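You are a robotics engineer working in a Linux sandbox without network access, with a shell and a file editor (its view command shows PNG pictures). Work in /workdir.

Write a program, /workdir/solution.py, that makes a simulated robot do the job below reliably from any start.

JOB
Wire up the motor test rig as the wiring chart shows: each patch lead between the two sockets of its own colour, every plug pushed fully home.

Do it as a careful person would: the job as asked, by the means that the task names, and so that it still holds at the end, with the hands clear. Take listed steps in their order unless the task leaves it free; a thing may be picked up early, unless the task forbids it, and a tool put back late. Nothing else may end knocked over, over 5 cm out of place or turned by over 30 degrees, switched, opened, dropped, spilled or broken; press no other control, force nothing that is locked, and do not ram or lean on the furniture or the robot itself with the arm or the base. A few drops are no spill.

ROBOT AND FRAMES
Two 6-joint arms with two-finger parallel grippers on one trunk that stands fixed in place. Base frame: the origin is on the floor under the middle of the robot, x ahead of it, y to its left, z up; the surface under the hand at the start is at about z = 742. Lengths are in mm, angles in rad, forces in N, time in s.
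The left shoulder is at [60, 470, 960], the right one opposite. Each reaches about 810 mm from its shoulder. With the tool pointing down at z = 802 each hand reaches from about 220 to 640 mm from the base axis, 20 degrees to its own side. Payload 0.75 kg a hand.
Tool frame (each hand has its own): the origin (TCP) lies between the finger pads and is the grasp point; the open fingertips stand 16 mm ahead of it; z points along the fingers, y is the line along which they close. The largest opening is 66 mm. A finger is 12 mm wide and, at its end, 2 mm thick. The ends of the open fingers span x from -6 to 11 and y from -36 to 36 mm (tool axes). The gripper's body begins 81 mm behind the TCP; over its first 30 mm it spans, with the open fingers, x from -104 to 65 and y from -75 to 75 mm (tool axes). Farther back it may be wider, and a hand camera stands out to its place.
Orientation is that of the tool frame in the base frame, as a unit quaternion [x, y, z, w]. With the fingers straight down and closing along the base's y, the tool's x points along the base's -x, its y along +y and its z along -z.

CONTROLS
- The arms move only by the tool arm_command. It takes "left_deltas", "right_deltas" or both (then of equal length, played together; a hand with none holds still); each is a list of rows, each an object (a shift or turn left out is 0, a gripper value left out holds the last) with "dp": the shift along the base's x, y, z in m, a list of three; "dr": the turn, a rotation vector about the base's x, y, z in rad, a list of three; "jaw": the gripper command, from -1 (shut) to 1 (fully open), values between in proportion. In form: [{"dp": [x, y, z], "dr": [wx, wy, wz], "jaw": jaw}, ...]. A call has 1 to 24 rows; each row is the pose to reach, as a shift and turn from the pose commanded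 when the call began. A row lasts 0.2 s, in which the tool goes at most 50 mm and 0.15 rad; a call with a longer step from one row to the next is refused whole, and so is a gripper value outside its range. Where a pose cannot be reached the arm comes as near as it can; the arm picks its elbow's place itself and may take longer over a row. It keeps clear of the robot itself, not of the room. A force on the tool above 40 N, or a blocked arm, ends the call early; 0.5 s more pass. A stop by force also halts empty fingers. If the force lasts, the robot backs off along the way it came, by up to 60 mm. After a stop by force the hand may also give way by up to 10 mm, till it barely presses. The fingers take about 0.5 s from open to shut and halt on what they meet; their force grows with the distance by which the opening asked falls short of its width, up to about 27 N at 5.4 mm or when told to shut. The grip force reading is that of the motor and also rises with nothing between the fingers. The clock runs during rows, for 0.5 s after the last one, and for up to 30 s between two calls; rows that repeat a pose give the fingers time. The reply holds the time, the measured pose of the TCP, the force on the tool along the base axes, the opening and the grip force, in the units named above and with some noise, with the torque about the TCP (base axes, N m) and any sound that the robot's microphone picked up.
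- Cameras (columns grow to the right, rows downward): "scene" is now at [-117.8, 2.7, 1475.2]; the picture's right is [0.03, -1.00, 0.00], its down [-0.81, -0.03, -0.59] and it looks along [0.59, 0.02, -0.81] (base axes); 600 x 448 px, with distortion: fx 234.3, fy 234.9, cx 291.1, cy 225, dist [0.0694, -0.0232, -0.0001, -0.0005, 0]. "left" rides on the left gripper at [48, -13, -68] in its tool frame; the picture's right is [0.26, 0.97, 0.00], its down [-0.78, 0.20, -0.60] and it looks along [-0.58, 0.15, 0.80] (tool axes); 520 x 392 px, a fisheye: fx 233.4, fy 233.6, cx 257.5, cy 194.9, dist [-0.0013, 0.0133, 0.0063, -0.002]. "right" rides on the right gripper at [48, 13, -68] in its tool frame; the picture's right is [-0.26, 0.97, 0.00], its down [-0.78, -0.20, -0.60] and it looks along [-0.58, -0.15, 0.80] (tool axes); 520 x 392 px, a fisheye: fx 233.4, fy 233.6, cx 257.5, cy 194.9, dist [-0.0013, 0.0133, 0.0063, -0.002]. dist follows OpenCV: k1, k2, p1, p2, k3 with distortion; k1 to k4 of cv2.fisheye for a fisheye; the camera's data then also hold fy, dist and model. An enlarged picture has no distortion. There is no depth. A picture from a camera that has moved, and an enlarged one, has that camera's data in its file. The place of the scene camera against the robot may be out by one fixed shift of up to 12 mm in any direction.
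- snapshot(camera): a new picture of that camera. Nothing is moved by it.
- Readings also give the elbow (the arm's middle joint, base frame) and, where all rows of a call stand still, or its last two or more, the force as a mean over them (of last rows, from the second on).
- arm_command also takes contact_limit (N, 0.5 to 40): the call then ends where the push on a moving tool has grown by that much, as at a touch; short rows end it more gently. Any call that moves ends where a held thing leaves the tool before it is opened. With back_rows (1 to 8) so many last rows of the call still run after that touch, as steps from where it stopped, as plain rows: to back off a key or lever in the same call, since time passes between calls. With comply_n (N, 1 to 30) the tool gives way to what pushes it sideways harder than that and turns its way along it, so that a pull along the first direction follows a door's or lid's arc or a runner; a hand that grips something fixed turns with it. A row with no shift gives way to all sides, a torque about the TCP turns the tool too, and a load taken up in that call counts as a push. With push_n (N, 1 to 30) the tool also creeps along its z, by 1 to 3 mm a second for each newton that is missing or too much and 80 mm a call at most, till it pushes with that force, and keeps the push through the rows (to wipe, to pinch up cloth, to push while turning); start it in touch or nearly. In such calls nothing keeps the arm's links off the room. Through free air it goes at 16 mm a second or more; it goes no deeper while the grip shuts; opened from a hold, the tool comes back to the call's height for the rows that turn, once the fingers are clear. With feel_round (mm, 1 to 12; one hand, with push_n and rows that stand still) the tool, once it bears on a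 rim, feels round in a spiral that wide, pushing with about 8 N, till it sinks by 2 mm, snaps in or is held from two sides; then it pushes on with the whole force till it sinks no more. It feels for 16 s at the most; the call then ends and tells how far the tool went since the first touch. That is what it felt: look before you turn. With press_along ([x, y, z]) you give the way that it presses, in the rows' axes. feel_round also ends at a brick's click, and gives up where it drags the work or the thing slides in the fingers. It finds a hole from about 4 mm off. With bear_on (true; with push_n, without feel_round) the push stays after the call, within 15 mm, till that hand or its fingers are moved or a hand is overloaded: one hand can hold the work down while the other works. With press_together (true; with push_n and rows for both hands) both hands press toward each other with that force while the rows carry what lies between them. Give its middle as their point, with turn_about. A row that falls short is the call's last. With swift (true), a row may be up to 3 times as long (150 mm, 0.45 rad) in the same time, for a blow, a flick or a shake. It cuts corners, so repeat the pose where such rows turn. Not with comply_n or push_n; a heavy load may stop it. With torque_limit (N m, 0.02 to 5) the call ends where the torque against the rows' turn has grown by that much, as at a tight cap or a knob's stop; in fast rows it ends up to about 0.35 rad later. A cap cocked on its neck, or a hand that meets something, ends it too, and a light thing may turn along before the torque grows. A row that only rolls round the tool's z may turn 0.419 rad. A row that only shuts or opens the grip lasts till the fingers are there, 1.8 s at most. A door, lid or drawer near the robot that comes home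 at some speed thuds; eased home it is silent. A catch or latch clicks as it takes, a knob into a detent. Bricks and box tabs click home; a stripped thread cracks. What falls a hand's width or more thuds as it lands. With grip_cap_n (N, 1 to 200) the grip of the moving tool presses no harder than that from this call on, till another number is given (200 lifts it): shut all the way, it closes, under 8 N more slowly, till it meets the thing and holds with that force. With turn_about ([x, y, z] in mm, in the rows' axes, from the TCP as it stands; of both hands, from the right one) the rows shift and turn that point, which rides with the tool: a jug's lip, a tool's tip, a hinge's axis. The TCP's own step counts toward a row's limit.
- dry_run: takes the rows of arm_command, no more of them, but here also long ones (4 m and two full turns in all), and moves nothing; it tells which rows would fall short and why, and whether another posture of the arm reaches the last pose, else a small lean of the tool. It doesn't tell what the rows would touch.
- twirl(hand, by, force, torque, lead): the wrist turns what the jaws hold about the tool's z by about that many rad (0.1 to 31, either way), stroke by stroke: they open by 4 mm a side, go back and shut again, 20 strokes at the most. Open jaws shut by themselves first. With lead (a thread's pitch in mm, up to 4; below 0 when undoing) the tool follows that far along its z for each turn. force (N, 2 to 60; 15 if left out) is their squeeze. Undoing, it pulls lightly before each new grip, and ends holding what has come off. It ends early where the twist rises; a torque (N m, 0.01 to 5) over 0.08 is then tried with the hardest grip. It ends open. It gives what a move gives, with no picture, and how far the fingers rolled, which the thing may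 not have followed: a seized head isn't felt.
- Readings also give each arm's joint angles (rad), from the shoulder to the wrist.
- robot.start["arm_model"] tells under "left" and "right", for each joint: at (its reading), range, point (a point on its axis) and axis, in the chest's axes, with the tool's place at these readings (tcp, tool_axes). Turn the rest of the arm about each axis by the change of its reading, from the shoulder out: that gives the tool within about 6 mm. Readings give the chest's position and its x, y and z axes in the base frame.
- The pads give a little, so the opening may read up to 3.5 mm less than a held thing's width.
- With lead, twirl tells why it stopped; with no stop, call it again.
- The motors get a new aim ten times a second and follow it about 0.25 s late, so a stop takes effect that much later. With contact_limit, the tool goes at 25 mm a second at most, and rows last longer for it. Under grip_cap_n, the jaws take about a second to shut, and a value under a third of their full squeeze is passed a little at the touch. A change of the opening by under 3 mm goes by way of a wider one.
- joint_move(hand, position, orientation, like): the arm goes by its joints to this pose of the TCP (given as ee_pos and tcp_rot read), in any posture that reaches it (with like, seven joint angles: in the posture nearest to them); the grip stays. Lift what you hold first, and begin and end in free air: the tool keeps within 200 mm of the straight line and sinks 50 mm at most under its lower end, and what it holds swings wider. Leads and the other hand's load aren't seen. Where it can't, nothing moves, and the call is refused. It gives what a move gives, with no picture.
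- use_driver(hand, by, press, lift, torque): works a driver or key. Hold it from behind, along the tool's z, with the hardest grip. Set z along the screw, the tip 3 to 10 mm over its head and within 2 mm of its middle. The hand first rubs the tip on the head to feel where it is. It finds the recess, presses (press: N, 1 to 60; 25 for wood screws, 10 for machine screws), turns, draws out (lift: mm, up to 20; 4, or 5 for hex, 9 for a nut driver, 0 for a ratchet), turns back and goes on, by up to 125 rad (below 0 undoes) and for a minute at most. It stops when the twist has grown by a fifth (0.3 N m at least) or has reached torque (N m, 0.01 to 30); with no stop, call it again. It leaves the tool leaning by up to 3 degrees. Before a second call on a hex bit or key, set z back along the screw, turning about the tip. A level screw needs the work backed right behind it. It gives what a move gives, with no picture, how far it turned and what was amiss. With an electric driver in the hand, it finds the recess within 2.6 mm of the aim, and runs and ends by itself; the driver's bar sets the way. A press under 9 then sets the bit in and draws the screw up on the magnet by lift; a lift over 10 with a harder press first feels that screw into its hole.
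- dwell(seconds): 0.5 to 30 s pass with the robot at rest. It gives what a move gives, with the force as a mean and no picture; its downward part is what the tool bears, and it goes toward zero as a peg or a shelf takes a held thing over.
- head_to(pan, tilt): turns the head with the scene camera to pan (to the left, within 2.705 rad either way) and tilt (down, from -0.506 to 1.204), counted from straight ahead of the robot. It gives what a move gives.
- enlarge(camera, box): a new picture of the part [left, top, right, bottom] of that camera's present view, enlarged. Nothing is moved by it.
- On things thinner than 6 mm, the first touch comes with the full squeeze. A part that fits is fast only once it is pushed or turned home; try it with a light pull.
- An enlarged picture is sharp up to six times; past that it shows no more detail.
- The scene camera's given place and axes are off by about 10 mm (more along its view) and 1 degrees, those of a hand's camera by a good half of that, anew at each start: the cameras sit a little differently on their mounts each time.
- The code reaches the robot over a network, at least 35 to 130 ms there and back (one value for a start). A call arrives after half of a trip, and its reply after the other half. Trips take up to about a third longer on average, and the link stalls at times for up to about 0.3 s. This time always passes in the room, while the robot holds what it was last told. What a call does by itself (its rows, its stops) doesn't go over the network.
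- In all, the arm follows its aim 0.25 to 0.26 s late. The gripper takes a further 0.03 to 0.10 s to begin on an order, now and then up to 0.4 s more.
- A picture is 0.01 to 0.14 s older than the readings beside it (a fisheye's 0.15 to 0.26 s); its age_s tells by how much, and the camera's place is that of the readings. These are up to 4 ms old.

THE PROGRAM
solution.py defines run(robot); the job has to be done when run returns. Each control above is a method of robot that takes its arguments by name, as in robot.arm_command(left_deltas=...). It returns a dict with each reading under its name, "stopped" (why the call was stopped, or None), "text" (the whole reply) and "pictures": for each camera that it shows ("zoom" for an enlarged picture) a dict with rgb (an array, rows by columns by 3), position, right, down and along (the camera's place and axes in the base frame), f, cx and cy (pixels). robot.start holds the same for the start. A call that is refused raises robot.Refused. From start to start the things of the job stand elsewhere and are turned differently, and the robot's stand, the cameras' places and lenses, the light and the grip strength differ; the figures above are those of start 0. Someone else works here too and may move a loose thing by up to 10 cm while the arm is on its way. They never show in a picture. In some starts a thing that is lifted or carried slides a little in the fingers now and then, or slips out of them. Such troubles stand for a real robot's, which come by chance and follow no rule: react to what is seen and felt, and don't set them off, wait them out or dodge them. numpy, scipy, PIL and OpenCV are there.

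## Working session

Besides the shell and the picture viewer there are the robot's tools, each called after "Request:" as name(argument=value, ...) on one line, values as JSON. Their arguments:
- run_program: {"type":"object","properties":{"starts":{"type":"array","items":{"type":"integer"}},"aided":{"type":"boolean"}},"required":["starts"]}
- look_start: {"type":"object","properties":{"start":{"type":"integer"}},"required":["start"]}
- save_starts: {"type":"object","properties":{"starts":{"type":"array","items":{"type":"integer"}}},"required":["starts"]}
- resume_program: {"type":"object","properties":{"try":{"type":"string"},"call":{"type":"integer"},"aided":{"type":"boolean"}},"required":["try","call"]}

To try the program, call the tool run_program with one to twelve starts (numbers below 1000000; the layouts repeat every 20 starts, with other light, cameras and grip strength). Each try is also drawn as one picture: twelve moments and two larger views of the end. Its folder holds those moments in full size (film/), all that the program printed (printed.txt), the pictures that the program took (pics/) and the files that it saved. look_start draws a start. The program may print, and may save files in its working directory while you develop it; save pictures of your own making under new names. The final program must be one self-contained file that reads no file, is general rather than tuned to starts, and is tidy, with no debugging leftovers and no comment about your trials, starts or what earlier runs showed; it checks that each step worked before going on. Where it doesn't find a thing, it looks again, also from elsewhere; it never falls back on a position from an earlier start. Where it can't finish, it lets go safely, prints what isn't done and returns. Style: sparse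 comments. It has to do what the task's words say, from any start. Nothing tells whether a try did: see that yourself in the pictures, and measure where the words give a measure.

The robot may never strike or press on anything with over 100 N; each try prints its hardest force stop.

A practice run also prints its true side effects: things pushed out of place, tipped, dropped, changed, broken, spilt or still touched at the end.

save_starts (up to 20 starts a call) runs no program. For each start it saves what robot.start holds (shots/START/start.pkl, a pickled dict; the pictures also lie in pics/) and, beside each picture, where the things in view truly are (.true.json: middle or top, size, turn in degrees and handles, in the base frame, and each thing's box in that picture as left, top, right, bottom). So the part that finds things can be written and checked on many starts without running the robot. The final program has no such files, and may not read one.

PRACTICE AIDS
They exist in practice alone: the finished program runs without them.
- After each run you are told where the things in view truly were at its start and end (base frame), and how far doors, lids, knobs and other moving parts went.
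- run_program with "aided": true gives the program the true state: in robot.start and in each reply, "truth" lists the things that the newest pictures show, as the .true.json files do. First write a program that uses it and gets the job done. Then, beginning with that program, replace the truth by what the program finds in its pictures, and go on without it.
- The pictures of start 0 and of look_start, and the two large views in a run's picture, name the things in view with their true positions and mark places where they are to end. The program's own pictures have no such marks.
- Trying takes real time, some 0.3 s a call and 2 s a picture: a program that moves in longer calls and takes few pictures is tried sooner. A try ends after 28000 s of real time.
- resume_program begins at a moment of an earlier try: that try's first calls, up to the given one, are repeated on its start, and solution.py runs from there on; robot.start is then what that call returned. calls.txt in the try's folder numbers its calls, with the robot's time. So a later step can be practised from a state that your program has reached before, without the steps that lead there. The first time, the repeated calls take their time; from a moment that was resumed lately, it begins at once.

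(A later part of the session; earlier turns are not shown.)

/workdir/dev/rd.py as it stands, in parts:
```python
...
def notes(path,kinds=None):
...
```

```bash
cd /workdir && cat dev/p6_job.py
```

```text
from p5_bench import *
#--

OPEN, LET_GO = 21.0, 17.0
CARRY_Z = TABLE + 83
PIN = PIN_END - BARREL_END
TILTS = {30: 0, 22: 0.3, 38: 0.4, 15: 0.6, 45: 1, 8: 1.2}  # leans of the hand, with their costs
SEARCH = [(-0.3, 0.7), (-0.3, 0.7), (0.7, 0.3), (-1.3, 1.2), (0.4, 1.8), (-0.6, -0.6), (1.4, -0.4), (-1.9, 0)]  # outward, upward
Way = namedtuple('Way', 'cost arm tilt plug k')


def box_round(pose, low, high):
    return apply(pose, list(product(*zip(low, high))))


def grasp_pose(plug, tilt):
    """The tool's pose with the fingertips on both sides of a plug's barrel, as low as its underside."""
    R = attitude(heading(plug), tilt)
    return frame(R, plug[:3, 3] - 5.5 * rot(Z * heading(plug))[:, 0] - BARREL_R * Z - R @ [6, 0, 16])


def backed(tool, distance):
    return tool @ frame(p=-distance * Z)


def raised(tool, height):
    return shifted(tool, max(height - tool[2, 3], 0) * Z)


def holds_plug(arm):
    return 8.5 < arm.gap < 11.5


class Job:
    def __init__(self, robot):
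        self.arms = [Arm(robot, 'left'), Arm(robot, 'right')]
        self.bench = Bench(robot)
        self.fails, self.stuck, self.moves, self.pushes, self.hauls = (Counter() for _ in range(5))

    def park(self):
        for arm in self.arms:
            rest = frame(attitude(0, 30), (330, 480 * arm.side, 950))
            for _ in range(3):
                if np.linalg.norm(difference(arm.pose, rest)[:3]) < 40:
                    break
                arm.move(*[raised(arm.pose, 860)] * int(arm.pose[2, 3] < 850), rest, gap=OPEN, rest=0)
                arm.unwind()

    def see_sockets(self, arm, view, reach):
        S, hidden = self.bench.S, [corners for corners, _ in arm.fingers(view, 48)]
        found = {k: find_socket(view, S[k], reach, hidden) for k in range(len(S)) if unit(S[k] - view.T[:3, 3])[0] > 0.55}
        return {k: p for k, p in found.items() if p is not None}

    def calibrate(self, arm):
        """Learns where the hand's camera sits, then how the arm's readings depart from the sockets that it sees."""
        side, S, face = arm.side, self.bench.S, self.bench.face
        for y in (260, 200, 140, 80, 320):
            arm.move(frame(attitude(0, 6), (340, y * side, 880)), gap=OPEN)
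            view = arm.zoom(apply(arm.pose, fingertips(OPEN)), 55)
            note('tips', view=view, hand=arm.hand, gap=arm.gap)  #dbg
            if arm.see_tips(view, 14) and arm.see_tips(arm.place(view, arm.q), 2):
                break
        log(arm.hand, 'mount', arm.x[21:24], y)  #dbg
        end = S[0 if side > 0 else -1, 1] * side
        stations = [(-100, min(end - 50, 250), 870, -0.2, 45), (-130, 50, 860, 0.3, 45), (-70, 20, 840, -0.3, 38),
                    (-60, end / 2, 840, -0.35, 35), (-60, end - 30, 840, 0.3, 30)]
        views = []
        for x, y, z, yaw, most in stations:
            poses = [frame(attitude(yaw * side, tilt), (face + x, y * side, z)) for tilt in range(most, 5, -4)]
            arm.move(poses[np.argmin([arm.strain(pose) + 0.3 * i for i, pose in enumerate(poses)])], gap=66, rest=3)
            view = arm.snapshot()
            found = match_row([view], face, view.T[1, 3], 260, 4, 4) if len(arm.postures) < 2 else self.see_sockets(arm, view, 8)
            log(arm.hand, 'station', len(found), np.mean([found[k] - S[k] for k in found], 0) if found else '', arm.q)  #dbg
            note('station', view=view, hand=arm.hand)  #dbg
            arm.saw(view, found.values(), S[list(found)])
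            arm.learn()
            views.append(view)
        arm.postures, arm.sights = [], []
        for view in views:
            found = self.see_sockets(arm, arm.place(view, view.q), 3)
            arm.saw(view, found.values(), S[list(found)])
        arm.learn()
        e = np.linalg.norm(arm.fit.fun[:-27].reshape(-1, 3), axis=1); x = arm.x  #dbg
        log(arm.hand, len(e), 'res %.1f %.1f' % (np.median(e), e.max()), 'b', x[:3], 'dq', np.degrees(x[3:9]), 'fl', np.degrees(x[10:14]), 'm', x[21:24], np.degrees(x[24:]))  #dbg
        self.park()
        return bool(arm.tips) and len(arm.postures) > 2

    def reach_cost(self, arm, plug, tilt):
        tool = grasp_pose(plug, tilt)
        cost = TILTS[tilt] + max(arm.strain(tool), arm.strain(backed(tool, 50)))
        return cost if cost < np.inf and self.bench.clear(tool, OPEN, 6) else np.inf

    def takes(self, plug):
        """The arms and leans that reach something lying at this pose, with their costs."""
        options = [(self.reach_cost(arm, plug, tilt), arm, tilt) for arm in self.arms for tilt in TILTS]
        return sorted((o for o in options if o[0] < np.inf), key=lambda o: o[0])

    def seat_cost(self, arm, k, tool, spare=False):
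        leeway, margin = (0, 3.5) if spare else (0.05, 1)
        cost = max(arm.strain(tool, leeway), arm.strain(shifted(tool, -48 * X), leeway))
        return cost if cost < np.inf and self.bench.clear(tool, LET_GO, margin, k) else np.inf

    def seat_pose(self, arm, k, held, spare=False):
        """The cheapest turn of a held plug about its pin that lets the arm seat it, as (cost, the plug's pose)."""
        seats = {roll: frame(rot(-X * np.radians(roll) * arm.side), self.bench.S[k] - BARREL_END * X) for roll in (0, 8, -8, 15, -15, 22)}
        return min(((abs(roll) / 16 + self.seat_cost(arm, k, seat @ inverse(held), spare), seat) for roll, seat in seats.items()),
                   key=lambda o: o[0])

    def ways(self, colour, plug, k):
        """Ways to take a plug to a socket, the cheapest first. Those that need a stop on the table cost 10 more."""
        return sorted((Way(cost + min(self.seat_pose(arm, k, inverse(grasp_pose(plug, tilt)) @ plug, True)[0], 10), arm, tilt, plug, k)
                       for cost, arm, tilt in self.takes(plug)), key=lambda w: w.cost)

    def best_way(self, colour):
        bench, options = self.bench, []
        for plug, k in product(bench.loose[colour], bench.empty(colour)):
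            socket, misses = bench.S[k], bench.misses(colour, plug)
            cost = 2 * sum(bench.clutter(colour, plug).values()) + 1.5 * misses + np.linalg.norm(socket - plug[:3, 3]) / 400
            for other in (p[:3, 3] for p in bench.loose[colour] if p is not plug):
                # Better not to pass over the lead's other plug, to twist the lead or to drag that plug along.
                cost += 0.7 * ((socket[1] - plug[1, 3]) * (other[1] - plug[1, 3]) > 0)
                cost += 0.5 * ((k == sockets_of(colour)[0]) != (plug[1, 3] > other[1]))
                cost += max(np.linalg.norm(socket - other) - 0.8 * CABLE, 0) / 60
            options += [w._replace(cost=w.cost + cost + misses % 2 * (w.tilt > 20)) for w in self.ways(colour, plug, k)]
        return min(options, key=lambda w: w.cost, default=None)

    def locate(self, arm, view, colour, plug):
        """Finds a plug in a hand picture; it may lie raised on other leads."""
        fits, ray = [], self.bench.eye[:3, 3] - plug[:3, 3]
        for height in (0, 8, 16, 26):
            fits.append(fit_plug(view, colour, shifted(plug, ray * height / ray[2]), [4, 4, 2, 0.15 if height else 0.04, 0.08],
                                 arm.mat, arm.fingers(view), (5, 3, 1.5, 0.8)))
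            if fits[-1].share > 0.8:
                break
        pose, share, _ = min(fits, key=lambda f: f.misfit)
        ray, height = view.T[:3, 3] - pose[:3, 3], pose[2, 3] - LYING_Z
        log('hover', colour, 'share %.2f' % share, 'h %.1f' % height, 'shift', pose[:3, 3] - plug[:3, 3], np.degrees(rotvec(pose[:3, :3] @ plug[:3, :3].T)), 'q', arm.q)  #dbg
        note('hover', view=view, hand=arm.hand, colour=colour, plug=plug, seen=pose, gap=arm.gap)  #dbg
        if share < 0.5:
            return None
        return lying(*(pose[:3, 3] - ray * height / ray[2])[:2], heading(pose)) if height < 3.5 else pose

    def aim_fingers(self, view, colour, plug, mat):
        """Where the fingers have the most room, as (what is still in their way, shift along the plug, room left and right)."""
        along, across = np.arange(-17, 14), np.arange(-15, 15.1, 0.5)
        uv = view.project(apply(plug, grid(-3 * Z, X, along, Y, across)))
        things = strange(view.at(uv)[0], mat, colour, depth_in(uv, view.project(np.concatenate(plug_bodies(plug)))) > -0.008 * view.f[0])
        options = []
        for shift, left, right in product((0, -2.5, -5), (5, 3, 1.5), (5, 3, 1.5)):
            patch = things[np.abs(along - shift + 2) < 9][:, (across < BARREL_R + left + 2) & (across > -BARREL_R - right - 2)]
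            options.append((patch.sum() / 2 - shift + 6 / left + 6 / right, shift, left, right))
        log('  room', np.array(min(options)))  #dbg
        return min(options)

    def hover(self, arm, grasp):
        above = backed(grasp, 50)
        return arm.move(raised(above, 850), above, gap=OPEN, rest=2)

    def descend(self, arm, grasp, gap, tolerance):
        arm.move(backed(grasp, 15), gap=gap)
        arm.settle(backed(grasp, 15), [2.5, tolerance, 4])
        down = arm.move(backed(grasp, 3), shifted(grasp, -2 * Z), speed=0.3, touch=True)
        high = arm.pose[2, 3] - grasp[2, 3]
        if down and high > 1.5:
            arm.move(shifted(grasp, -(2 + high) * Z), speed=0.3, touch=True)
        log('down miss', arm.pose[:3, 3] - grasp[:3, 3], 'tip z %.1f' % (apply(arm.pose, [6, 0, 16])[2] - TABLE), arm.force)  #dbg
        return down and arm.move(arm.pose, touch=True, rest=0)

    def let_go(self, arm, gap):
        arm.grip(gap)
        arm.move(backed(arm.pose, 45), rest=0)

    def pick(self, arm, colour, plug, tilt):
        """Takes hold of a loose plug. Returns its pose in the tool frame, or None."""
        if not self.hover(arm, grasp_pose(plug, tilt)):
            return None
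        view = arm.zoom(np.r_[box_round(plug, (-50, -25, 0), (35, 25, 15)), apply(arm.pose, fingertips(OPEN))], 15)
        arm.mat = mat_colour(view.rgb)
        plug = self.locate(arm, view, colour, plug)
        if plug is None:
            return None
        blocked, shift, left, right = self.aim_fingers(view, colour, plug, arm.mat)
        if blocked > 45 and self.fails[colour] < 7:
            log('covered')  #dbg
            self.stuck[colour] += 1
            return None
        gap, grasp = 2 * BARREL_R + left + right, grasp_pose(plug @ frame(p=(shift, (left - right) / 2, 0)), tilt)
        if self.bench.clear(grasp, gap, 2) and self.descend(arm, grasp, gap, 0.6 + 0.3 * min(left, right)):
            arm.grip(0)
            log('shut', arm.gap, arm.pose[:3, 3] - grasp[:3, 3], arm.force)  #dbg
            held = inverse(frame(grasp[:3, :3], [*arm.pose[:2, 3], grasp[2, 3]])) @ plug
            held[1, 3] = 0
            held = self.draw_out(arm, colour, held) if holds_plug(arm) else None
            if held is not None:
                return held
        self.let_go(arm, gap)
        return None

    def draw_out(self, arm, colour, held):
        """Draws the held plug out from under other leads. Returns how it lies in the fingers; None if a lead came along."""
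        out = shifted(arm.pose, 28 * unit(arm.pose[:3, 0] * [1, 1, 0]) + 4 * Z)
        out[0, 3] = min(out[0, 3], self.bench.face - 85)
        if not (arm.move(out, rest=0, touch=True) and holds_plug(arm)):
            return None
        view, held = self.in_hand(arm, colour, held)
        share = overlaid(view, colour, view.tool @ held, arm.mat, arm.fingers(view))
        log('overlaid %.2f' % share)  #dbg
        if share > 0.07 and self.fails[colour] < 9:
            log('trapped')  #dbg
            self.stuck[colour] += 1
            return None
        return held

    def carry(self, arm, goal):
        return arm.move(raised(arm.pose, CARRY_Z), raised(goal, CARRY_Z), goal, rest=2) and holds_plug(arm)

    def in_hand(self, arm, colour, held, also=np.zeros((0, 3))):
        """Takes a picture of the held plug and of other points. Returns it, and how the plug lies in the fingers."""
        view = arm.zoom(np.r_[box_round(arm.pose @ held, (-34, -7, -7), (30, 7, 7)), also], 8)
        fits, mat = [], arm.mat * (0.55 if colour == 'white' else 1)
        for x, z, pitch in ((0, 0, 0), (5, 0, 0), (-5, 0, 0), (0, 0, 0.2), (0, 0, -0.2), (0, -4, 0), (0, 4, 0), (0, 0, 0.4), (0, 0, -0.4), (-10, 0, 0)):
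            guess = view.tool @ held @ frame(rot(Y * pitch), (x, 0, z))
            fits.append(fit_plug(view, colour, guess, [2.5, 0.3, 1.5, 0.08, 0.008], mat, arm.fingers(view)))
            if fits[-1].share > 0.85:
                break
        pose, share, _ = min(fits, key=lambda f: f.misfit)
        seen = inverse(view.tool) @ pose
        log('held' if len(also) else 'drawn', 'share %.2f' % share, (inverse(held) @ seen)[:3, 3], np.degrees(rotvec((inverse(held) @ seen)[:3, :3])), 'q', arm.q)  #dbg
        note('held' if len(also) else 'drawn', view=view, hand=arm.hand, colour=colour, held=held, seen=pose, gap=arm.gap, mat=arm.mat)  #dbg
        return view, seen if share > 0.5 else held

    def push_home(self, arm, home, tip):
        """Pushes harder as long as the pin goes on into the socket, till it snaps home. Returns its depth."""
        def depth():
            return PIN + (apply(arm.pose, tip) - apply(home, tip))[0]

        def press(force, beyond, rest):
            goal = shifted(home, max(min(depth() + beyond - PIN, 0), depth() - PIN) * X)
            free = arm.move(goal, load=force * np.r_[X, np.cross(home[:3, :3] @ tip, X)], touch=True, rest=rest)
            log('  press', force, '0', PIN * X + apply(arm.pose, tip) - apply(home, tip), np.degrees(difference(arm.pose, home)[3:]), arm.force, 'SNAP' * arm.snapped)  #dbg
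            return free
        arm.snapped = False
        for force, least in ((11, min(depth() + 2.5, 7)), (16, 8), (21, 8), (26, 8)):
            if not (press(force, 2, 3) and least < depth() < PIN + 2.5 and holds_plug(arm)) or arm.snapped:
                break
        press(2, 0, 1)
        return depth()

    def enter(self, arm, home, tip):
        """Brings the pin to the mouth of the socket, slowly enough for the joints to follow evenly."""
        def at(depth):
            return shifted(home, (depth - PIN) * X)
        if not (arm.move(at(-26), at(-12), speed=0.25) and arm.move(at(-4.5), speed=0.2)):
            return False
        log('entry', apply(arm.pose, tip) - apply(at(0), tip))  #dbg
        return arm.move(at(-1.5), at(3), speed=0.3, touch=True)

    def plug_in(self, arm, k, held):
        """Carries the held plug to its socket and pushes it in. Returns whether it is in."""
        bench, colour, socket = self.bench, SOCKETS[k][0], self.bench.S[k]
        for attempt, (dy, dz) in enumerate(SEARCH):
            cost, seat = self.seat_pose(arm, k, held)
            if cost == np.inf:
                log('no seat')  #dbg
                return False
            # Stand back and a little aside, so that the camera sees both the plug and the socket.
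            look = shifted(seat, -48 * X) @ inverse(held) @ frame(p=0.9 * (arm.mount[1, 3] + arm.x[22]) * Y)
            if not (arm.move(look, rest=2) and holds_plug(arm) if attempt else self.carry(arm, look)):
                log('lost', arm.gap)  #dbg
                return False
            before = held
            view, held = self.in_hand(arm, colour, held, box_round(frame(p=socket), (0, -14, -14), (0, 14, 14)))
            found = find_socket(view, bench.S[k], 6, [corners for corners, _ in arm.fingers(view, 48)] + plug_bodies(view.tool @ held), 0.62)
            log('socket', None if found is None else found - bench.S[k], np.array(DBG['sock']))  #dbg
            note('socket', found=found, socket=bench.S[k])  #dbg
            if found is not None:
                socket = found
                arm.saw(view, [found], [bench.S[k]])
            if np.linalg.norm(difference(held, before)[3:]) > 0.15 or self.seat_cost(arm, k, seat @ inverse(held)) == np.inf:
                continue
            home, tip = shifted(seat, socket - bench.S[k] + [0, dy * arm.side, dz]) @ inverse(held), apply(held, PIN_END * X)
            entered = self.enter(arm, home, tip)
            first = apply(arm.pose, tip) - socket  #dbg
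            depth = self.push_home(arm, home, tip) if entered else 0
            note('entry', trace=[first, apply(arm.pose, tip) - socket], tool=arm.pose, held=held, socket=socket, q=arm.q, k=k, off=(dy * arm.side, dz), hand=arm.hand, snapped=arm.snapped, found=found)  #dbg
            if depth > 7 and not arm.snapped and holds_plug(arm):
                # It may have slid in the fingers instead of going in.
                held = self.in_hand(arm, colour, held)[1]
                depth = (apply(arm.pose @ held, PIN_END * X) - socket)[0]
            if arm.snapped or depth > 7:
                self.let_go(arm, LET_GO)
                bench.filled.add(k)
                if arm.snapped:
                    bench.note_push(k)
                return True
            arm.move(shifted(home, -(PIN + 14) * X), speed=0.5, touch=True, rest=0)
            if not (entered and holds_plug(arm)):
                log('lost at entry', arm.gap)  #dbg
                break
        return False

    def put_down(self, arm, k, tilt, tangle=None):
        """Lays the held plug in a free place from which it can be taken to its socket, or else far from a tangle."""
        bench, colour = self.bench, SOCKETS[k][0]
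        spots = [lying(x, y, yaw) for x, y, yaw in product((330, 365, 400), bench.middle + np.arange(-440, 441, 20), (0, 0.7, -0.7))
                 if bench.top.on_table((x, y), 55)]
        spots = [s for s in spots if all(np.linalg.norm(apply(s, TAIL_END * X) - a) < 0.8 * CABLE for a in bench.anchors(colour))]
        spots.sort(key=lambda s: bench.crowding(colour, s) + (0 if tangle is None else abs(np.linalg.norm(s[:3, 3] - tangle) - 540) / 20))
        spots = [s for s in spots if self.reach_cost(arm, s, tilt) < np.inf]
        spot = next((s for s in spots[:40] if tangle is None and self.ways(colour, s, k)[0].cost < 10), spots[0] if spots else None)
        log('put down', None if spot is None else (spot[:2, 3], heading(spot)))  #dbg
        if spot is not None:
            self.carry(arm, shifted(grasp_pose(spot, tilt), 15 * Z))
        if holds_plug(arm):
            arm.move(shifted(arm.pose, (TABLE + 1 - apply(arm.pose, [6, 0, 16])[2]) * Z), speed=0.4, touch=True)
        self.let_go(arm, OPEN)

    def fetch(self, way):
        arm, colour = way.arm, SOCKETS[way.k][0]
        log('== way', colour, 'cost %.1f' % way.cost, way.plug[:2, 3], '%.0f' % np.degrees(heading(way.plug)), 'to', way.k, self.bench.S[way.k, 1].round(), arm.hand, way.tilt)  #dbg
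        arm.snapped = False
        held = self.pick(arm, colour, way.plug, way.tilt)
        if held is None:
            self.bench.missed.append((colour, way.plug[:3, 3]))
            return False
        done = self.plug_in(arm, way.k, held)
        if not done and holds_plug(arm):
            self.put_down(arm, way.k, way.tilt)
            self.stuck[colour] -= way.cost > 10
        elif not done:
            self.let_go(arm, OPEN)
        arm.learn()
        return done

    def plan_tug(self, colour, plug, need):
        """The best pull on a plug's cable that an arm can make. The greater the need, the worse it may be."""
        bench, takes = self.bench, {}
        limit = bench.crowding(colour, plug) - 0.5 + min(max(need - 1, 0), 1.5)
        best = bench.crowding(colour, plug) - 0.7 + need, None
        for cost, pose, pull, rest in sorted(bench.pulls(colour, plug), key=lambda o: o[0])[:400]:
            if cost > best[0]:
                break
            if bench.crowding(colour, rest) > limit:
                continue
            if id(pose) not in takes:
                takes[id(pose)] = [(facing, *take) for facing in (pose, pose @ frame(rot(Z * np.pi))) for take in self.takes(facing)]
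            for facing, dear, arm, tilt in sorted(takes[id(pose)], key=lambda t: t[1]):
                if self.reach_cost(arm, shifted(facing, pull), tilt) < np.inf:
                    direct = any(w.cost < 10 for k in bench.empty(colour) for w in self.ways(colour, rest, k))
                    best = min(best, (cost + dear / 2 + 2 * (not direct), (arm, facing, tilt, pull, rest)), key=lambda o: o[0])
                    break
        DBG['tugcost'] = best[0]  #dbg
        return best[1]

    def tug(self, colour, plug, need):
        """Draws a plug into the open by its cable. Returns whether there was a way to try it."""
        plan = self.plan_tug(colour, plug, need)
        if plan is None:
            log('no tug', colour, need)  #dbg
            return False
        arm, place, tilt, pull, rest = plan
        log('== tug', colour, need, place[:2, 3].round(), pull[:2].round(), arm.hand, tilt, 'plug', plug[:2, 3].round(), 'to', rest[:2, 3].round())  #dbg
        grasp = grasp_pose(place @ frame(p=3 * X), tilt)
        self.bench.missed.append((colour, place[:3, 3]))
        if self.hover(arm, grasp):
            if self.descend(arm, grasp, 16, 2):
                arm.grip(0)
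                log('tug grip', arm.gap, 'tip z %.1f' % (apply(arm.pose, [6, 0, 16])[2] - TABLE))  #dbg
                for part in np.linspace(0, pull, int(np.linalg.norm(pull) / 20) + 2):
                    if not (0.6 < arm.gap < 4.5 and arm.move(shifted(grasp, part + 6 * Z), rest=0, touch=True)):
                        break
                log('tugged', arm.gap, arm.pose[:3, 3] - grasp[:3, 3], arm.force)  #dbg
            self.let_go(arm, 16)
        return True

    def make_room(self, colour):
        """Draws back a loose plug over which this lead is going to hang. Returns whether there was one."""
        bench = self.bench
        plugs = [(c, p) for c in COLOURS for p in bench.loose[c] if c != colour and p[0, 3] > bench.face - 135 and bench.drapes(p)[colour] > 0.5]
        for other, plug in sorted(plugs, key=lambda o: o[1][0, 3]):
            self.moves[other] += 1
            if self.moves[other] < 4 and self.tug(other, plug, 0):
                return True
        return False

    def take_seated(self, k, out):
        """Takes hold of a plug in its socket. Returns the arm, its lean and the plug's pose in the tool frame, or None."""
        plug = frame(p=self.bench.S[k] - (BARREL_END + out) * X)
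        options = [(cost + dear, arm, tilt, seat, held) for tilt, dear in TILTS.items() for held in [inverse(grasp_pose(plug, tilt)) @ plug]
                   for arm in self.arms for cost, seat in [self.seat_pose(arm, k, held)]]
        cost, arm, tilt, seat, held = min(options, key=lambda o: o[0])
        log('== again', k, out, cost, arm.hand)  #dbg
        grasp = shifted(seat @ inverse(held), -out * X)
        if cost < np.inf and self.hover(arm, grasp):
            if self.descend(arm, shifted(grasp, 0.5 * Z), LET_GO, 1):
                arm.grip(0)
                log('shut', arm.gap, arm.pose[:3, 3] - grasp[:3, 3], arm.force)  #dbg
                if holds_plug(arm):
                    return arm, tilt, held
            self.let_go(arm, LET_GO)
        return None

    def unplug(self, k, out, tangle=None):
        arm, tilt, _ = self.take_seated(k, out) or [None] * 3
        if arm is None:
            return
        if arm.move(shifted(arm.pose, -(PIN + 25) * X), speed=0.2, touch=True) and holds_plug(arm):
            log('PULLED OUT', k)  #dbg
            self.bench.note_empty(k)
            self.put_down(arm, k, tilt, tangle)
        else:
            self.bench.pushed.discard(k)
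            self.let_go(arm, LET_GO)

    def push_again(self, k):
        """Pushes a plug in its socket home. One that stays well out is laid down for a fresh start."""
        self.pushes[k] += 1
        out = (self.bench.stands[k] or [3])[-1]
        if self.pushes[k] == 3 and k in self.bench.pushed and out > 1.8:
            return self.unplug(k, out)
        arm, _, held = self.take_seated(k, out) or [None] * 3
        if arm is not None:
            self.push_home(arm, shifted(arm.pose, out * X), apply(held, PIN_END * X))
            self.bench.note_push(k)
            self.let_go(arm, LET_GO)

    def haul(self, colour, way):
        """Draws a whole lead out of a tangle by one plug, away from the other."""
        bench = self.bench
        self.hauls[colour] += 1
        log('== haul', colour)  #dbg
        seated = [k for k in sockets_of(colour) if k in bench.filled]
        other = next((p for p in bench.loose[colour] if seated or p is not way.plug), bench.guess_plug(colour))
        if seated:
            self.unplug(seated[0], 0, other[:3, 3])
        elif self.pick(way.arm, colour, way.plug, way.tilt) is not None:
            self.put_down(way.arm, way.k, way.tilt, other[:3, 3])

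    def search(self, colour):
        """Looks for a lead's loose plugs with a hand camera, where its cable was last seen."""
        bench = self.bench
        x, y, _ = bench.guess_plug(colour)[:3, 3]
        pose = frame(attitude(0, 0), (np.clip(x - 40, 260, bench.face - 110), np.clip(y, bench.middle - 400, bench.middle + 400), 900))
        arm = min(self.arms, key=lambda a: a.strain(pose))
        if arm.strain(pose) < np.inf and arm.move(pose, gap=66, rest=2):
            found = bench.find_plugs(colour, TopView([arm.snapshot()], (x - 120, y - 120), (x + 120, y + 120)))
            log('search', colour, x, y, [p[:2, 3] for p in found])  #dbg
            bench.loose[colour] = found or bench.loose[colour]
        self.park()

    def secure(self, limit):
        """Pushes home one of the plugs that stand out by more than the limit. Returns whether there was one."""
        proud = [k for k in self.bench.proud(limit) if self.pushes[k] < 5]
        if proud:
            self.push_again(proud[0])
        return bool(proud)

    def step(self):
        """Does the next thing that is needed. Returns False when there is none, or none that can be done."""
        bench = self.bench
        if self.secure(4):
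            return True
        order = bench.order([c for c in COLOURS if self.fails[c] >= 4])
        log('order', order)  #dbg
        for colour in (c for c in order if self.fails[c] < 14):
            if self.make_room(colour):
                return True
            if not bench.loose[colour]:
                self.search(colour)
            way = self.best_way(colour)
            self.fails[colour] += 1
            fails, plugs = self.fails[colour], bench.loose[colour]
            if fails > 10 and self.hauls[colour] < 3 and (way or bench.anchors(colour)):
                self.haul(colour, way)
                self.fails[colour], self.stuck[colour] = 4, 0
                return True
            if way is None:
                plugs, need = (plugs or [bench.guess_plug(colour)])[::(-1) ** fails], fails + 3
            elif self.stuck[colour] > 1:
                plugs, need = [way.plug], fails + 1
            else:
                plugs, need = [p for p in plugs if fails % 4 and bench.overhung(colour, p)], 1
            if any(self.tug(colour, plug, need) for plug in plugs):
                self.stuck[colour] = 0
                return True
            if way is not None:
                self.stuck[colour] += 1
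                if self.fetch(way):
                    self.fails[colour] = self.stuck[colour] = 0
                return True
        return self.secure(1) or any(self.fails[c] < 14 for c in order)

    def work(self):
        """Returns what is left undone."""
        self.park()
        if not self.bench.survey():
            return ['everything: the rig was not found']
        self.arms = [arm for arm in self.arms if self.calibrate(arm) or self.calibrate(arm)]
        self.bench.look()
        for _ in range(110):
            if not self.step():
                break
            if DBG['t'] > 2000: log('CAP'); break  #dbg
            self.park()
            self.bench.look()
        return ([f'the {c} lead is not plugged in' for c in COLOURS if self.bench.empty(c)]
                + [f'a {SOCKETS[k][0]} plug may not be fully home' for k in self.bench.proud()])


def run(robot):
    DBG['file'], DBG['log'] = open('notes.pkl', 'wb'), open('log.txt', 'w')  #dbg
    job = Job(robot)
    try:
        undone = job.work()
    except robot.Refused as refusal:
        undone = [f'the rest of the wiring: {refusal}']
        job.park()
    print('Not done: ' + '; '.join(undone) if undone else 'All nine leads are plugged in.')
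```

```bash
cd /workdir && cat dev/p5_bench.py
```

```text
from p4_hand import *
#--


def hand_points(gap):
    """Points on the outside of the fingers and the gripper's body, in the tool frame."""
    fingers = [finger(gap, side, length)[4:] for length in np.r_[0:45:3, 45:97:8] for side in (1, -1)]
    return np.concatenate(fingers + [list(product(np.linspace(-104, 65, 7), np.linspace(-75, 75, 5), (-81, -111)))])


def sockets_of(colour):
    return [k for k, (c, _) in enumerate(SOCKETS) if c == colour]


class Bench:
    """What is known of the rig and the leads."""

    def __init__(self, robot):
        self.robot, self.lens = robot, View(robot.start['pictures']['scene'])
        self.filled, self.pushed = set(), set()  # sockets with a plug; those where it was pushed home
        self.stands = defaultdict(list)  # for each socket: how far its plug has seemed to stand out
        self.missed = []  # colour and place of each plug that wasn't taken up

    def scene_views(self):
        views = [enlarge(self.robot, 'scene', self.lens, self.eye, [[x, y + d, z] for x, z in ((230, TABLE), (580, 820)) for d in (-200, 200)])
                 for y in self.middle + np.array([330, 0, -330])]
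        for v in views:
            v.T = self.eye
        return views

    def survey(self):
        for pan, tilt in ((0, 0.92), (0.2, 0.8), (-0.2, 0.8), (0, 1.05)):
            self.robot.head_to(pan=pan, tilt=tilt)
            self.eye, self.middle = View(self.robot.snapshot(camera='scene')['pictures']['scene']).told, 0
            rig = find_rig(self.scene_views())
            if rig:
                self.S, self.eye = rig
                self.face, self.middle = self.S[0, 0], self.S[:, 1].mean()
                log('rig', self.S[0])  #dbg
                return True
        return False

    def empty(self, colour):
        return [k for k in sockets_of(colour) if k not in self.filled]

    def anchors(self, colour):
        """Where this lead's cable leaves its seated plugs."""
        return [self.S[k] + (TAIL_END - BARREL_END) * X for k in sockets_of(colour) if k in self.filled]

    def look(self):
        self.top = TopView(self.scene_views(), (200, self.middle - 520), (640, self.middle + 520))
        for k in range(len(SOCKETS)):
            self.check_socket(k)
        self.loose = {colour: self.find_plugs(colour, self.top) for colour in COLOURS}
        log('stands', ' '.join('%d:%.1f' % (k, s[-1]) for k, s in self.stands.items() if s), 'proud', self.proud())  #dbg
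        note('look', views=self.top.views, loose=self.loose, S=self.S, home=set(self.filled), stands=dict(self.stands))  #dbg

    def check_socket(self, k):
        socket, view = self.S[k], self.top.best_view(self.S[k])
        disc = socket + [(DISC_R + 1.5) * rot(X * a)[:, 1] for a in np.arange(0, 6.3, 0.4)]
        fit = min((fit_plug(view, SOCKETS[k][0], frame(p=socket - (BARREL_END + out) * X), [3, 0.5, 0.05, 0.002, 0.02], self.top.mat,
                            [(disc, False)], (2, 1.2, 0.8)) for out in (0, 4, 8)), key=lambda f: f.misfit)
        if fit.share > 0.55:
            if k not in self.filled: log('FOUND IN', k, fit.share)  #dbg
            self.filled.add(k)
            out = standing_out(view, socket)
            if out is not None:
                self.stands[k].append(out)
        elif fit.share < 0.3 and k in self.filled and find_socket(view, socket, 2) is not None:
            log('CAME OUT', k, fit.share)  #dbg
            self.note_empty(k)

    def note_push(self, k):
        self.pushed.add(k)
        self.stands[k] = []

    def note_empty(self, k):
        self.filled.remove(k)
        self.pushed.discard(k)
        self.stands[k] = []

    def proud(self, limit=1):
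        """The filled sockets whose plugs may stand out by more than the limit, or have crept out by half of it."""
        def out(stands):
            return stands and max(stands[-1], 1.8 * (stands[-1] - np.median(stands[:3]))) > limit
        return [k for k in sorted(self.filled) if k not in self.pushed or out(self.stands[k])]

    def misses(self, colour, plug):
        return sum(c == colour and np.linalg.norm(place - plug[:3, 3]) < 12 for c, place in self.missed)

    def find_plugs(self, colour, top):
        wanted, found = len(self.empty(colour)), []
        free = (top.P[..., 0] < self.face - 4) | (np.abs(top.P[..., 1] - self.middle) > 335)
        for score, pose in top.plugs(colour, free) if wanted else []:
            fit = fit_plug(top.best_view(pose[:3, 3]), colour, pose, [3, 2, 0.3, 0.02, 0.15], top.mat)
            if score + fit.share > 1.3:
                found.append((score + fit.share - 0.15 * self.misses(colour, fit.pose), fit.pose))
        found.sort(key=lambda f: -f[0])
        if len(found) < wanted or wanted and found[wanted - 1][0] < 1.7: log('look', colour, wanted, np.array([f[0] for f in found]))  #dbg
        return [pose for _, pose in found[:wanted]]

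    def clear(self, tool, gap, margin, own=None):
        """Whether the hand keeps off the rig, what stands on it and the seated plugs."""
        P = apply(tool, hand_points(gap))
        height = np.interp(P[:, 0] - self.face, [-margin - 0.01, -margin, 25, 100, 110], [-99, 76, 95, 95, 400])
        height += 45 * (P[:, 0] > self.face + 55) * (np.abs(P[:, 1] - self.S[-4:, 1].mean()) < 45)
        hit = (np.abs(P[:, 1] - self.middle) < 330) & (P[:, 2] < TABLE + height)
        for k in self.filled - {own}:
            d = P - self.S[k]
            hit |= (d[:, 0] > -43) & (np.hypot(d[:, 1], np.maximum(d[:, 2], 0)) < BARREL_R + 1.5) & (d[:, 2] > -12)
        return not hit.any()

    def clutter(self, colour, plug):
        """How much of each other colour lies where the fingers would close on a plug."""
        return {c: 8 * self.top.covered(m, plug, np.arange(-12, 11, 2), np.arange(-12, 13)) for c, m in self.top.solid.items() if c != colour}

    def cable(self, colour, plug):
        return self.top.follow(colour, apply(plug, TAIL_END * X)[:2], heading(plug) + np.pi)

    def across(self, colour, plug, steps):
        """For each colour, at how many of the first steps of a loose plug's cable it shows on top."""
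        path = np.array([[T[:2, 3] for T in [plug] + self.cable(colour, plug)[:steps]]])
        return {c: (self.top.read(m, path) > 0.6).sum() for c, m in self.top.solid.items()}

    def overhung(self, colour, plug):
        """Whether a lead that is plugged in hangs over a loose plug or shuts it in."""
        across = self.across(colour, plug, 20)
        return sum(share + across[c] for c, share in self.clutter(colour, plug).items() if self.anchors(c)) > 0.3

    def drapes(self, plug):
        """For each lead, how surely it will hang over this place once both its plugs are in."""
        a, b = self.S[[sockets_of(c) for c in COLOURS], 1].T
        width = (a - b) / 2 * (1 - (max(self.face - plug[0, 3], 0) / 180) ** 2)
        return dict(zip(COLOURS, sigmoid((width + 24 - np.abs(plug[1, 3] - (a + b) / 2)) / 6)))

    def crowding(self, colour, plug):
        """How unfit a place is for leaving a plug."""
        leads, own = (self.top.covered(m, plug, np.arange(-36, 37, 3), np.arange(-20, 21, 2)) for m in (self.top.leads, self.top.solid[colour]))
        hung = max(share for c, share in self.drapes(plug).items() if c != colour)
        return (12 * (leads - own) + 1.5 * hung + max(plug[0, 3] - self.face + 160, 0) / 40 + max(315 - plug[0, 3], 0) / 20
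                + 1.2 * (1 - plug[0, 0]) + abs(plug[1, 3] - self.S[self.empty(colour), 1].mean()) / 300)

    def order(self, late):
        """The leads still to do, in the order in which they get least in each other's way."""
        todo = [c for c in COLOURS if self.empty(c)]
        before = np.zeros((len(todo), len(todo)))
        for i, a in enumerate(todo):
            crowds, under = [self.clutter(a, p) for p in self.loose[a]], [self.across(a, p, 42) for p in self.loose[a]]
            for j, b in enumerate(todo):
                if a != b:
                    covers = sum(self.drapes(p)[a] * max(p[0, 3] - self.face + 190, 0) / 120 for p in self.loose[b])
                    before[i, j] = (covers + sum(2 * crowd[b] for crowd in crowds) + min(sum(n[b] for n in under), 1.5)
                                    + 4 * (a in late) + 2 * (len(self.empty(a)) > len(self.empty(b))) + 0.01 * (j < i))
        best = {(): (0, [])}
        for size in range(1, len(todo) + 1):
            for group in combinations(range(len(todo)), size):
                rests = [(i, tuple(j for j in group if j != i)) for i in group]
                best[group] = min((before[i, list(rest)].sum() + best[rest][0], [i] + best[rest][1]) for i, rest in rests)
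        return [todo[i] for i in best[tuple(range(len(todo)))][1]]

    def trace(self, colour):
        """Follows a lead toward a loose end from its seated plug, or else from where it shows best.
        Returns points of it with their distance from that end."""
        for tail in self.anchors(colour):
            ray = tail - self.eye[:3, 3]
            path = self.top.follow(colour, (tail + ray * (LYING_Z - tail[2]) / ray[2])[:2], np.pi)
            return [(pose, min(CABLE + 30, 4 * len(path)) - 4 * n) for n, pose in enumerate(path)]
        core = cv2.blur(self.top.solid[colour], (3, 3)) * (self.top.P[..., 0] < self.face - 10)
        start = self.top.P.reshape(-1, 3)[core.argmax(), :2]
        path = max((self.top.follow(colour, start, yaw) for yaw in np.arange(0, 6.3, 0.8)), key=len)
        return [(pose, 4 * (len(path) - n)) for n, pose in enumerate(path)]

    def guess_plug(self, colour):
        """Where a loose plug that doesn't show may lie: beyond the last that is seen of its cable."""
        for pose, length in self.trace(colour)[-1:]:
            return pose @ frame(p=(length - TAIL_END) * X)
        return lying(self.face - 120, self.S[sockets_of(colour), 1].mean(), 0)

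    def handholds(self, colour, plug):
        """Points by which a loose plug's cable can be taken, as (cost, pose, distance from the plug)."""
        points = [(pose, 4 * n) for n, pose in enumerate(self.cable(colour, plug), 1)] if self.loose[colour] else self.trace(colour)
        own, others = self.top.solid[colour], self.top.leads - self.top.solid[colour]
        hanging = [pose[:3, 3] for pose, _ in self.trace(colour)[:28]] if self.anchors(colour) else []
        for pose, length in points[::2]:
            if 12 < length < 180 and self.top.covered(own, pose, np.arange(-8, 9, 2), np.arange(-1, 2)) > 0.45:
                near, far = (self.top.covered(self.top.leads, pose, np.arange(-n, n + 1, 2), np.r_[-n:-3, 4:n + 1]) for n in (11, 22))
                caught = self.top.covered(others, pose, np.arange(-9, 10), np.arange(-8, 9))
                aloft = any(np.linalg.norm(pose[:3, 3] - point) < 9 for point in hanging)
                yield 15 * (near + far) + 30 * caught + 3 * aloft + abs(length - 90) / 100 + 1.5 * self.misses(colour, pose), pose, length

    def pulls(self, colour, plug):
        """Ways to draw a plug into the open by its cable, as (cost, grip, pull, where the plug comes to lie)."""
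        others = sum(m * (1 if self.empty(c) else 5) for c, m in self.top.solid.items() if c != colour)
        for cost, pose, length in self.handholds(colour, plug):
            grip = pose[:3, 3]
            for far, angle in product((40, 70, 100, 130), np.arange(0, 2 * np.pi, np.pi / 8)):
                path = lying(*grip[:2], angle)
                end, toward = apply(path, far * X), path[:3, 0] @ unit(plug[:3, 3] - grip)
                slack = all(np.linalg.norm(end - a) < CABLE - length - 25 for a in self.anchors(colour))
                if slack and 225 < end[0] < self.face - 60 and toward < 0.1 and self.top.on_table(end, 30):
                    rest = dragged(plug, grip, end - grip)
                    swept = self.top.covered(others, path, np.arange(0, far + 10, 2), np.arange(-14, 15, 2)) * far / 4
                    yield cost + swept + 1 + toward + self.crowding(colour, rest), pose, end - grip, rest
```

```bash
cd /workdir && python3 dev/f2.py -a runs/022_start58; tail -12 runs/022_start58/calls.txt | cut -c1-400; cat runs/022_start58/printed.txt | tail -30
```

```text
runs/022_start58 37 steps, 7 clean
   57.7 == tug green 0 [385. 235.] [-130. 0.] left 30 plug [454. 224.] to [325. 233.] tz2.3 [tug grip 1.3 tip z 2.3] [tugged 1.3 [-129.4 -0.13 5.86] [ 3]
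   99.6 == tug green 0 [393. 285.] [-120. -50.] left 8 plug [459. 266.] to [339. 252.] tz0.2 [tug grip 1.3 tip z 0.8] [tugged 1.3 [-118.02 -49.44 7.08] []
   128.1 == tug white 0 [388. 71.] [-130. 0.] left 15 plug [449. 70.] to [319. 71.] tz0.2 [tug grip 2.0 tip z 0.3] [tugged 2.0 [-130.02 0.04 5.14] [ 2]
   159.9 red L5 t30 c0.3 (432 134 -10) hv0.97 tz0.9 |0.91 OK17
   197.3 red L0 t22 c0.7 (441 177 22) hv1.00 tz-0.3 |0.93 OK18
   234.9 black L1 t30 c1.1 (360 291 21) hv0.80 tz-0.1 |0.88 OK15
   271.3 black L6 t30 c1.1 (405 398 53) hv0.78 tz-0.2 |0.89 STOP:blocked OK16
   311.9 yellow L3 t30 c0.8 (424 -6 -1) hv0.97 tz-0.1 |0.93 OK17
   352.8 yellow L7 t30 c1.1 (420 -42 -37) hv0.97 tz-0.2 |0.98 OK16
   391.2 == tug orange 0 [ 325. -119.] [-92. 38.] right 30 plug [ 434. -124.] to [ 338. -107.] tz1.2 [tug grip 1.7 tip z 1.5] [tugged 1.7 [-93.6 37.88 4.97] [ 5.]
   427.3 blue R10 t30 c0.5 (424 -184 1) hv0.95 [covered]
   438.6 == tug blue 3 [ 356. -224.] [-92. 92.] right 22 plug [ 425. -226.] to [ 320. -173.] tz1.0 [tug grip 1.0 tip z 0.9] [tugged 1.0 [-94.21 92.68 6.34] [-3]
   476.4 purple R13 t30 c0.7 (449 -261 -8) hv0.93 [covered]
   486.9 == tug purple 3 [ 392. -289.] [-92. 38.] right 15 plug [ 437. -294.] to [ 343. -266.] tz0.2 [tug grip 2.0 tip z 0.9] [tugged 2.0 [-91.3 37.99 7.11] [ 3.]
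   512.5 purple R13 t30 c0.6 (358 -244 -4) hv0.88 [covered]
   522.7 == tug purple 5 [ 271. -263.] [-15. 37.] right 15 plug [ 349. -256.] to [ 329. -252.] tz0.8 [tug grip 2.6 tip z 0.7] [tugged 2.6 [-16.64 34.87 4.68] [-3]
   556.1 orange R12 t30 c1.0 (339 -98 -10) hv0.95 [covered]
   568.1 == tug orange 3 [267. -47.] [-40. 0.] right 30 plug [357. -73.] to [319. -65.] tz1.5 [tug grip 1.7 tip z 1.7] [tugged 1.7 [-38.97 -0.31 4.68] [ 4]
   600.6 orange R12 t30 c1.3 (321 -68 -16) hv0.93 [covered]
   613.3 == tug orange 5 [231. -79.] [ 0. 40.] right 30 plug [330. -95.] to [318. -90.] tz1.9 [tug grip 1.7 tip z 1.9] [tugged 1.7 [ 1. 40.65 5.14] [-3.1 ]
   648.1 blue R10 t30 c0.5 (347 -136 -17) hv0.91 [covered]
   659.7 == tug blue 5 [ 241. -137.] [-15. -37.] right 30 plug [ 334. -146.] to [ 316. -149.] tz1.8 [tug grip 1.7 tip z 1.9] [tugged 1.7 [-15.52 -39.47 6.18] [ ]
   693.0 brown R11 t30 c1.0 (381 -296 -38) hv0.00
   704.0 brown R16 t30 c1.8 (372 -352 -34) hv0.00
   715.0 == tug brown 4 [ 347. -266.] [-70. 0.] right 30 plug [ 381. -296.] to [ 321. -275.] tz1.3 [tug grip 1.7 tip z 1.2] [tugged 1.3 [-68.31 -0.43 6.68] [ 4]
   746.7 brown R11 t30 c1.2 (315 -293 -39) hv0.15 h19
   757.6 == tug white 1 [266. 61.] [-37. -15.] left 30 plug [341. 82.] to [303. 70.] tz0.6 [tug grip 1.3 tip z 0.6] [tugged 1.3 [-39.47 -14.13 5.75] [ ]
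   790.6 white R9 t30 c0.5 (357 44 12) hv0.55 [covered]
   803.2 == tug white 4 [230. 63.] [ 0. -40.] left 30 plug [306. 76.] to [292. 69.] tz0.6 [tug grip 1.7 tip z 0.5] [tugged 1.3 [ -1.63 -40.49 5.67] [-]
   835.5 green L2 t30 c1.1 (318 200 -7) hv0.86 tz-0.4 |0.91 OK17
   870.1 green L8 t30 c3.0 (342 211 -20) hv0.91 tz-0.3 |0.95 OK17
   907.0 white R9 t30 c0.6 (324 40 27) hv0.47
   919.4 purple R13 t30 c0.5 (339 -231 -12) hv0.84 [covered]
   929.1 == tug purple 7 [ 257. -211.] [-28. 28.] right 30 plug [ 330. -243.] to [ 297. -225.] tz2.0 [tug grip 1.0 tip z 1.7] [tugged 1.3 [-30.13 29.25 5.16] [ 4]
   961.6 orange R15 t15 c3.1 (322 -78 -1) hv0.95 [covered]
   972.9 == tug orange 7 [242. -51.] [-15. -37.] right 30 plug [319. -63.] to [301. -65.] tz1.7 [tug grip 1.7 tip z 1.8] [tugged 1.7 [-16.4 -39.04 6.52] [ 3]
   1005.1 orange R12 t30 c1.1 (312 -86 5) hv0.79 tz1.6 [HELD BACK [172.19 -45.27 22.17] Fa] [lost 9.9] [put down (array([330. , -87.17]), ]
573 1012.2 s enlarge
574 1013.8 s arm_command
575 1015.0 s arm_command
576 1016.2 s arm_command
577 1017.4 s arm_command
578 1019.5 s arm_command
579 1020.6 s arm_command
580 1021.7 s arm_command
581 1022.7 s arm_command
582 1023.9 s arm_command
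583 1024.0 s enlarge
584 1024.8 s arm_command
  File "solution.py", line 747, in move
    reply = self.robot.arm_command(**{self.hand + '_deltas': rows})
           ~~~~~~~~~~~~^^
Refused: row 1 steps farther than a row can; nothing moved

During handling of the above exception, another exception occurred:

Traceback (most recent call last):
  File "solution.py", line 1515, in run
    job.park()
    ~~~~~~~~^^
  File "solution.py", line 1044, in park
    arm.move(*[raised(arm.pose, 860)] * int(arm.pose[2, 3] < 850), rest, gap=OPEN, rest=0)
    ~~~~~~~~^^^^^^^^^^^^^^^^^^^^^^^^^^^^^^^^^^^^^^^^^^^^^^^^^^^^^^^^^^^^^^^^^^^^^^^^^^^^^^
  File "solution.py", line 747, in move
    reply = self.robot.arm_command(**{self.hand + '_deltas': rows})
Refused: row 1 steps farther than a row can; nothing moved
```

```bash
cd /workdir && cat dev/rd.py; python3 - <<'E'
import sys
sys.path.insert(0,'dev')
from rd import *
import numpy as np
np.set_printoptions(precision=2,suppress=True)
N=list(notes('runs/022_start58',['move']))
for n in N[-3:]:
    n=n[1] if isinstance(n,tuple) else n
    print({k:type(v) for k,v in n.items()})
    print(n['goal'][:3,3], n['read'][:3,3], n['q'], len(n['rows']))
    print(n['reply']['text'][:1500])
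    for r in n['rows']: print(np.array(r['dp'])*1000, np.array(r['dr']))
E
```

```text
import pickle,glob,sys
from p6_job import *
def V(d):
    v=View.__new__(View); v.__dict__.update(d); return v
def notes(path,kinds=None):
    f=open(path+'/notes.pkl','rb')
    while True:
        try: k,t,d=pickle.load(f)
        except Exception: return
        if kinds and k not in kinds: continue
        for a in d:
            if isinstance(d[a],dict) and d[a].get('isview'): d[a]=V(d[a])
            if a=='views': d[a]=[V(w) for w in d[a]]
        yield k,t,d
def draw(view,poses,size=330,text='',flip=True,extra=()):
    im=np.clip(255*(view.rgb/255.)**0.8,0,255).astype(np.uint8).copy()
    for pose,col in poses:
        if pose is None: continue
        P,n,_=outline(view,pose)
        for p in view.project(apply(pose,np.r_[P,[[PIN_END,0,0]]])): cv2.circle(im,tuple(map(int,np.round(p))),2,col,-1)
    for P in extra:
        if P is not None: cv2.drawMarker(im,tuple(map(int,np.round(view.project(P)))),(0,255,255),0,14,1)
    if flip: im=im[::-1,::-1]
    k=size/max(im.shape[:2]); im=cv2.resize(im,None,fx=k,fy=k,interpolation=cv2.INTER_AREA)
    out=np.zeros((size,size,3),np.uint8); out[:im.shape[0],:im.shape[1]]=im[:size,:size]
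    cv2.putText(out,text,(3,size-6),0,0.45,(255,0,255),1,cv2.LINE_AA); return out
def tile(ims,cols,name='view/b.png'):
    ims=ims+[np.zeros_like(ims[0])]*(-len(ims)%cols)
    cv2.imwrite(name,np.vstack([np.hstack(ims[i:i+cols]) for i in range(0,len(ims),cols)])[...,::-1])Traceback (most recent call last):
  File "<stdin>", line 9, in <module>
AttributeError: 'float' object has no attribute 'items'
```

```bash
cd /workdir && cat dev/v2.py; cat dev/v2r.py; ls runs/022_start58; python3 dev/v2.py runs/022_start58 0 9 20 36
```

```text
import sys; sys.path.insert(0,'dev')
from rd import *
# top views of looks: v2.py run idx...
L=list(notes(sys.argv[1],('look',)))
ims=[]
for i in map(int,sys.argv[2:]):
    k,t,d=L[i]
    mid=d['S'][:,1].mean()
    P=grid(np.array([560,mid+420,LYING_Z+10]),-X,np.arange(0,330,1.0),-Y,np.arange(0,800,1.0))
    im,_=mosaic(d['views'],P)
    im=np.clip(255*(im/255)**0.8,0,255).astype(np.uint8).copy()
    cv2.putText(im,'%d t=%.0f home %d'%(i,t,len(d['home'])),(5,322),0,0.6,(255,0,255),1,cv2.LINE_AA)
    ims.append(im)
print(len(L))
tile(ims,2)
import sys; sys.path.insert(0,'dev')
from rd import *
# top views of looks: v2.py run idx...
L=list(notes(sys.argv[1],('look',)))
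ims=[]
for i in map(int,sys.argv[2:]):
    k,t,d=L[i]
    mid=d['S'][:,1].mean()
    P=grid(np.array([560,mid+300,LYING_Z+10]),-X,np.arange(0,330,1.0),-Y,np.arange(0,800,1.0))
    im,_=mosaic(d['views'],P)
    im=np.clip(255*(im/255)**0.8,0,255).astype(np.uint8).copy()
    cv2.putText(im,'%d t=%.0f home %d'%(i,t,len(d['home'])),(5,322),0,0.6,(255,0,255),1,cv2.LINE_AA)
    ims.append(im)
print(len(L))
tile(ims,2)
calls.txt
film
film.png
log.txt
notes.pkl
pics
printed.txt
solution.py
37
```

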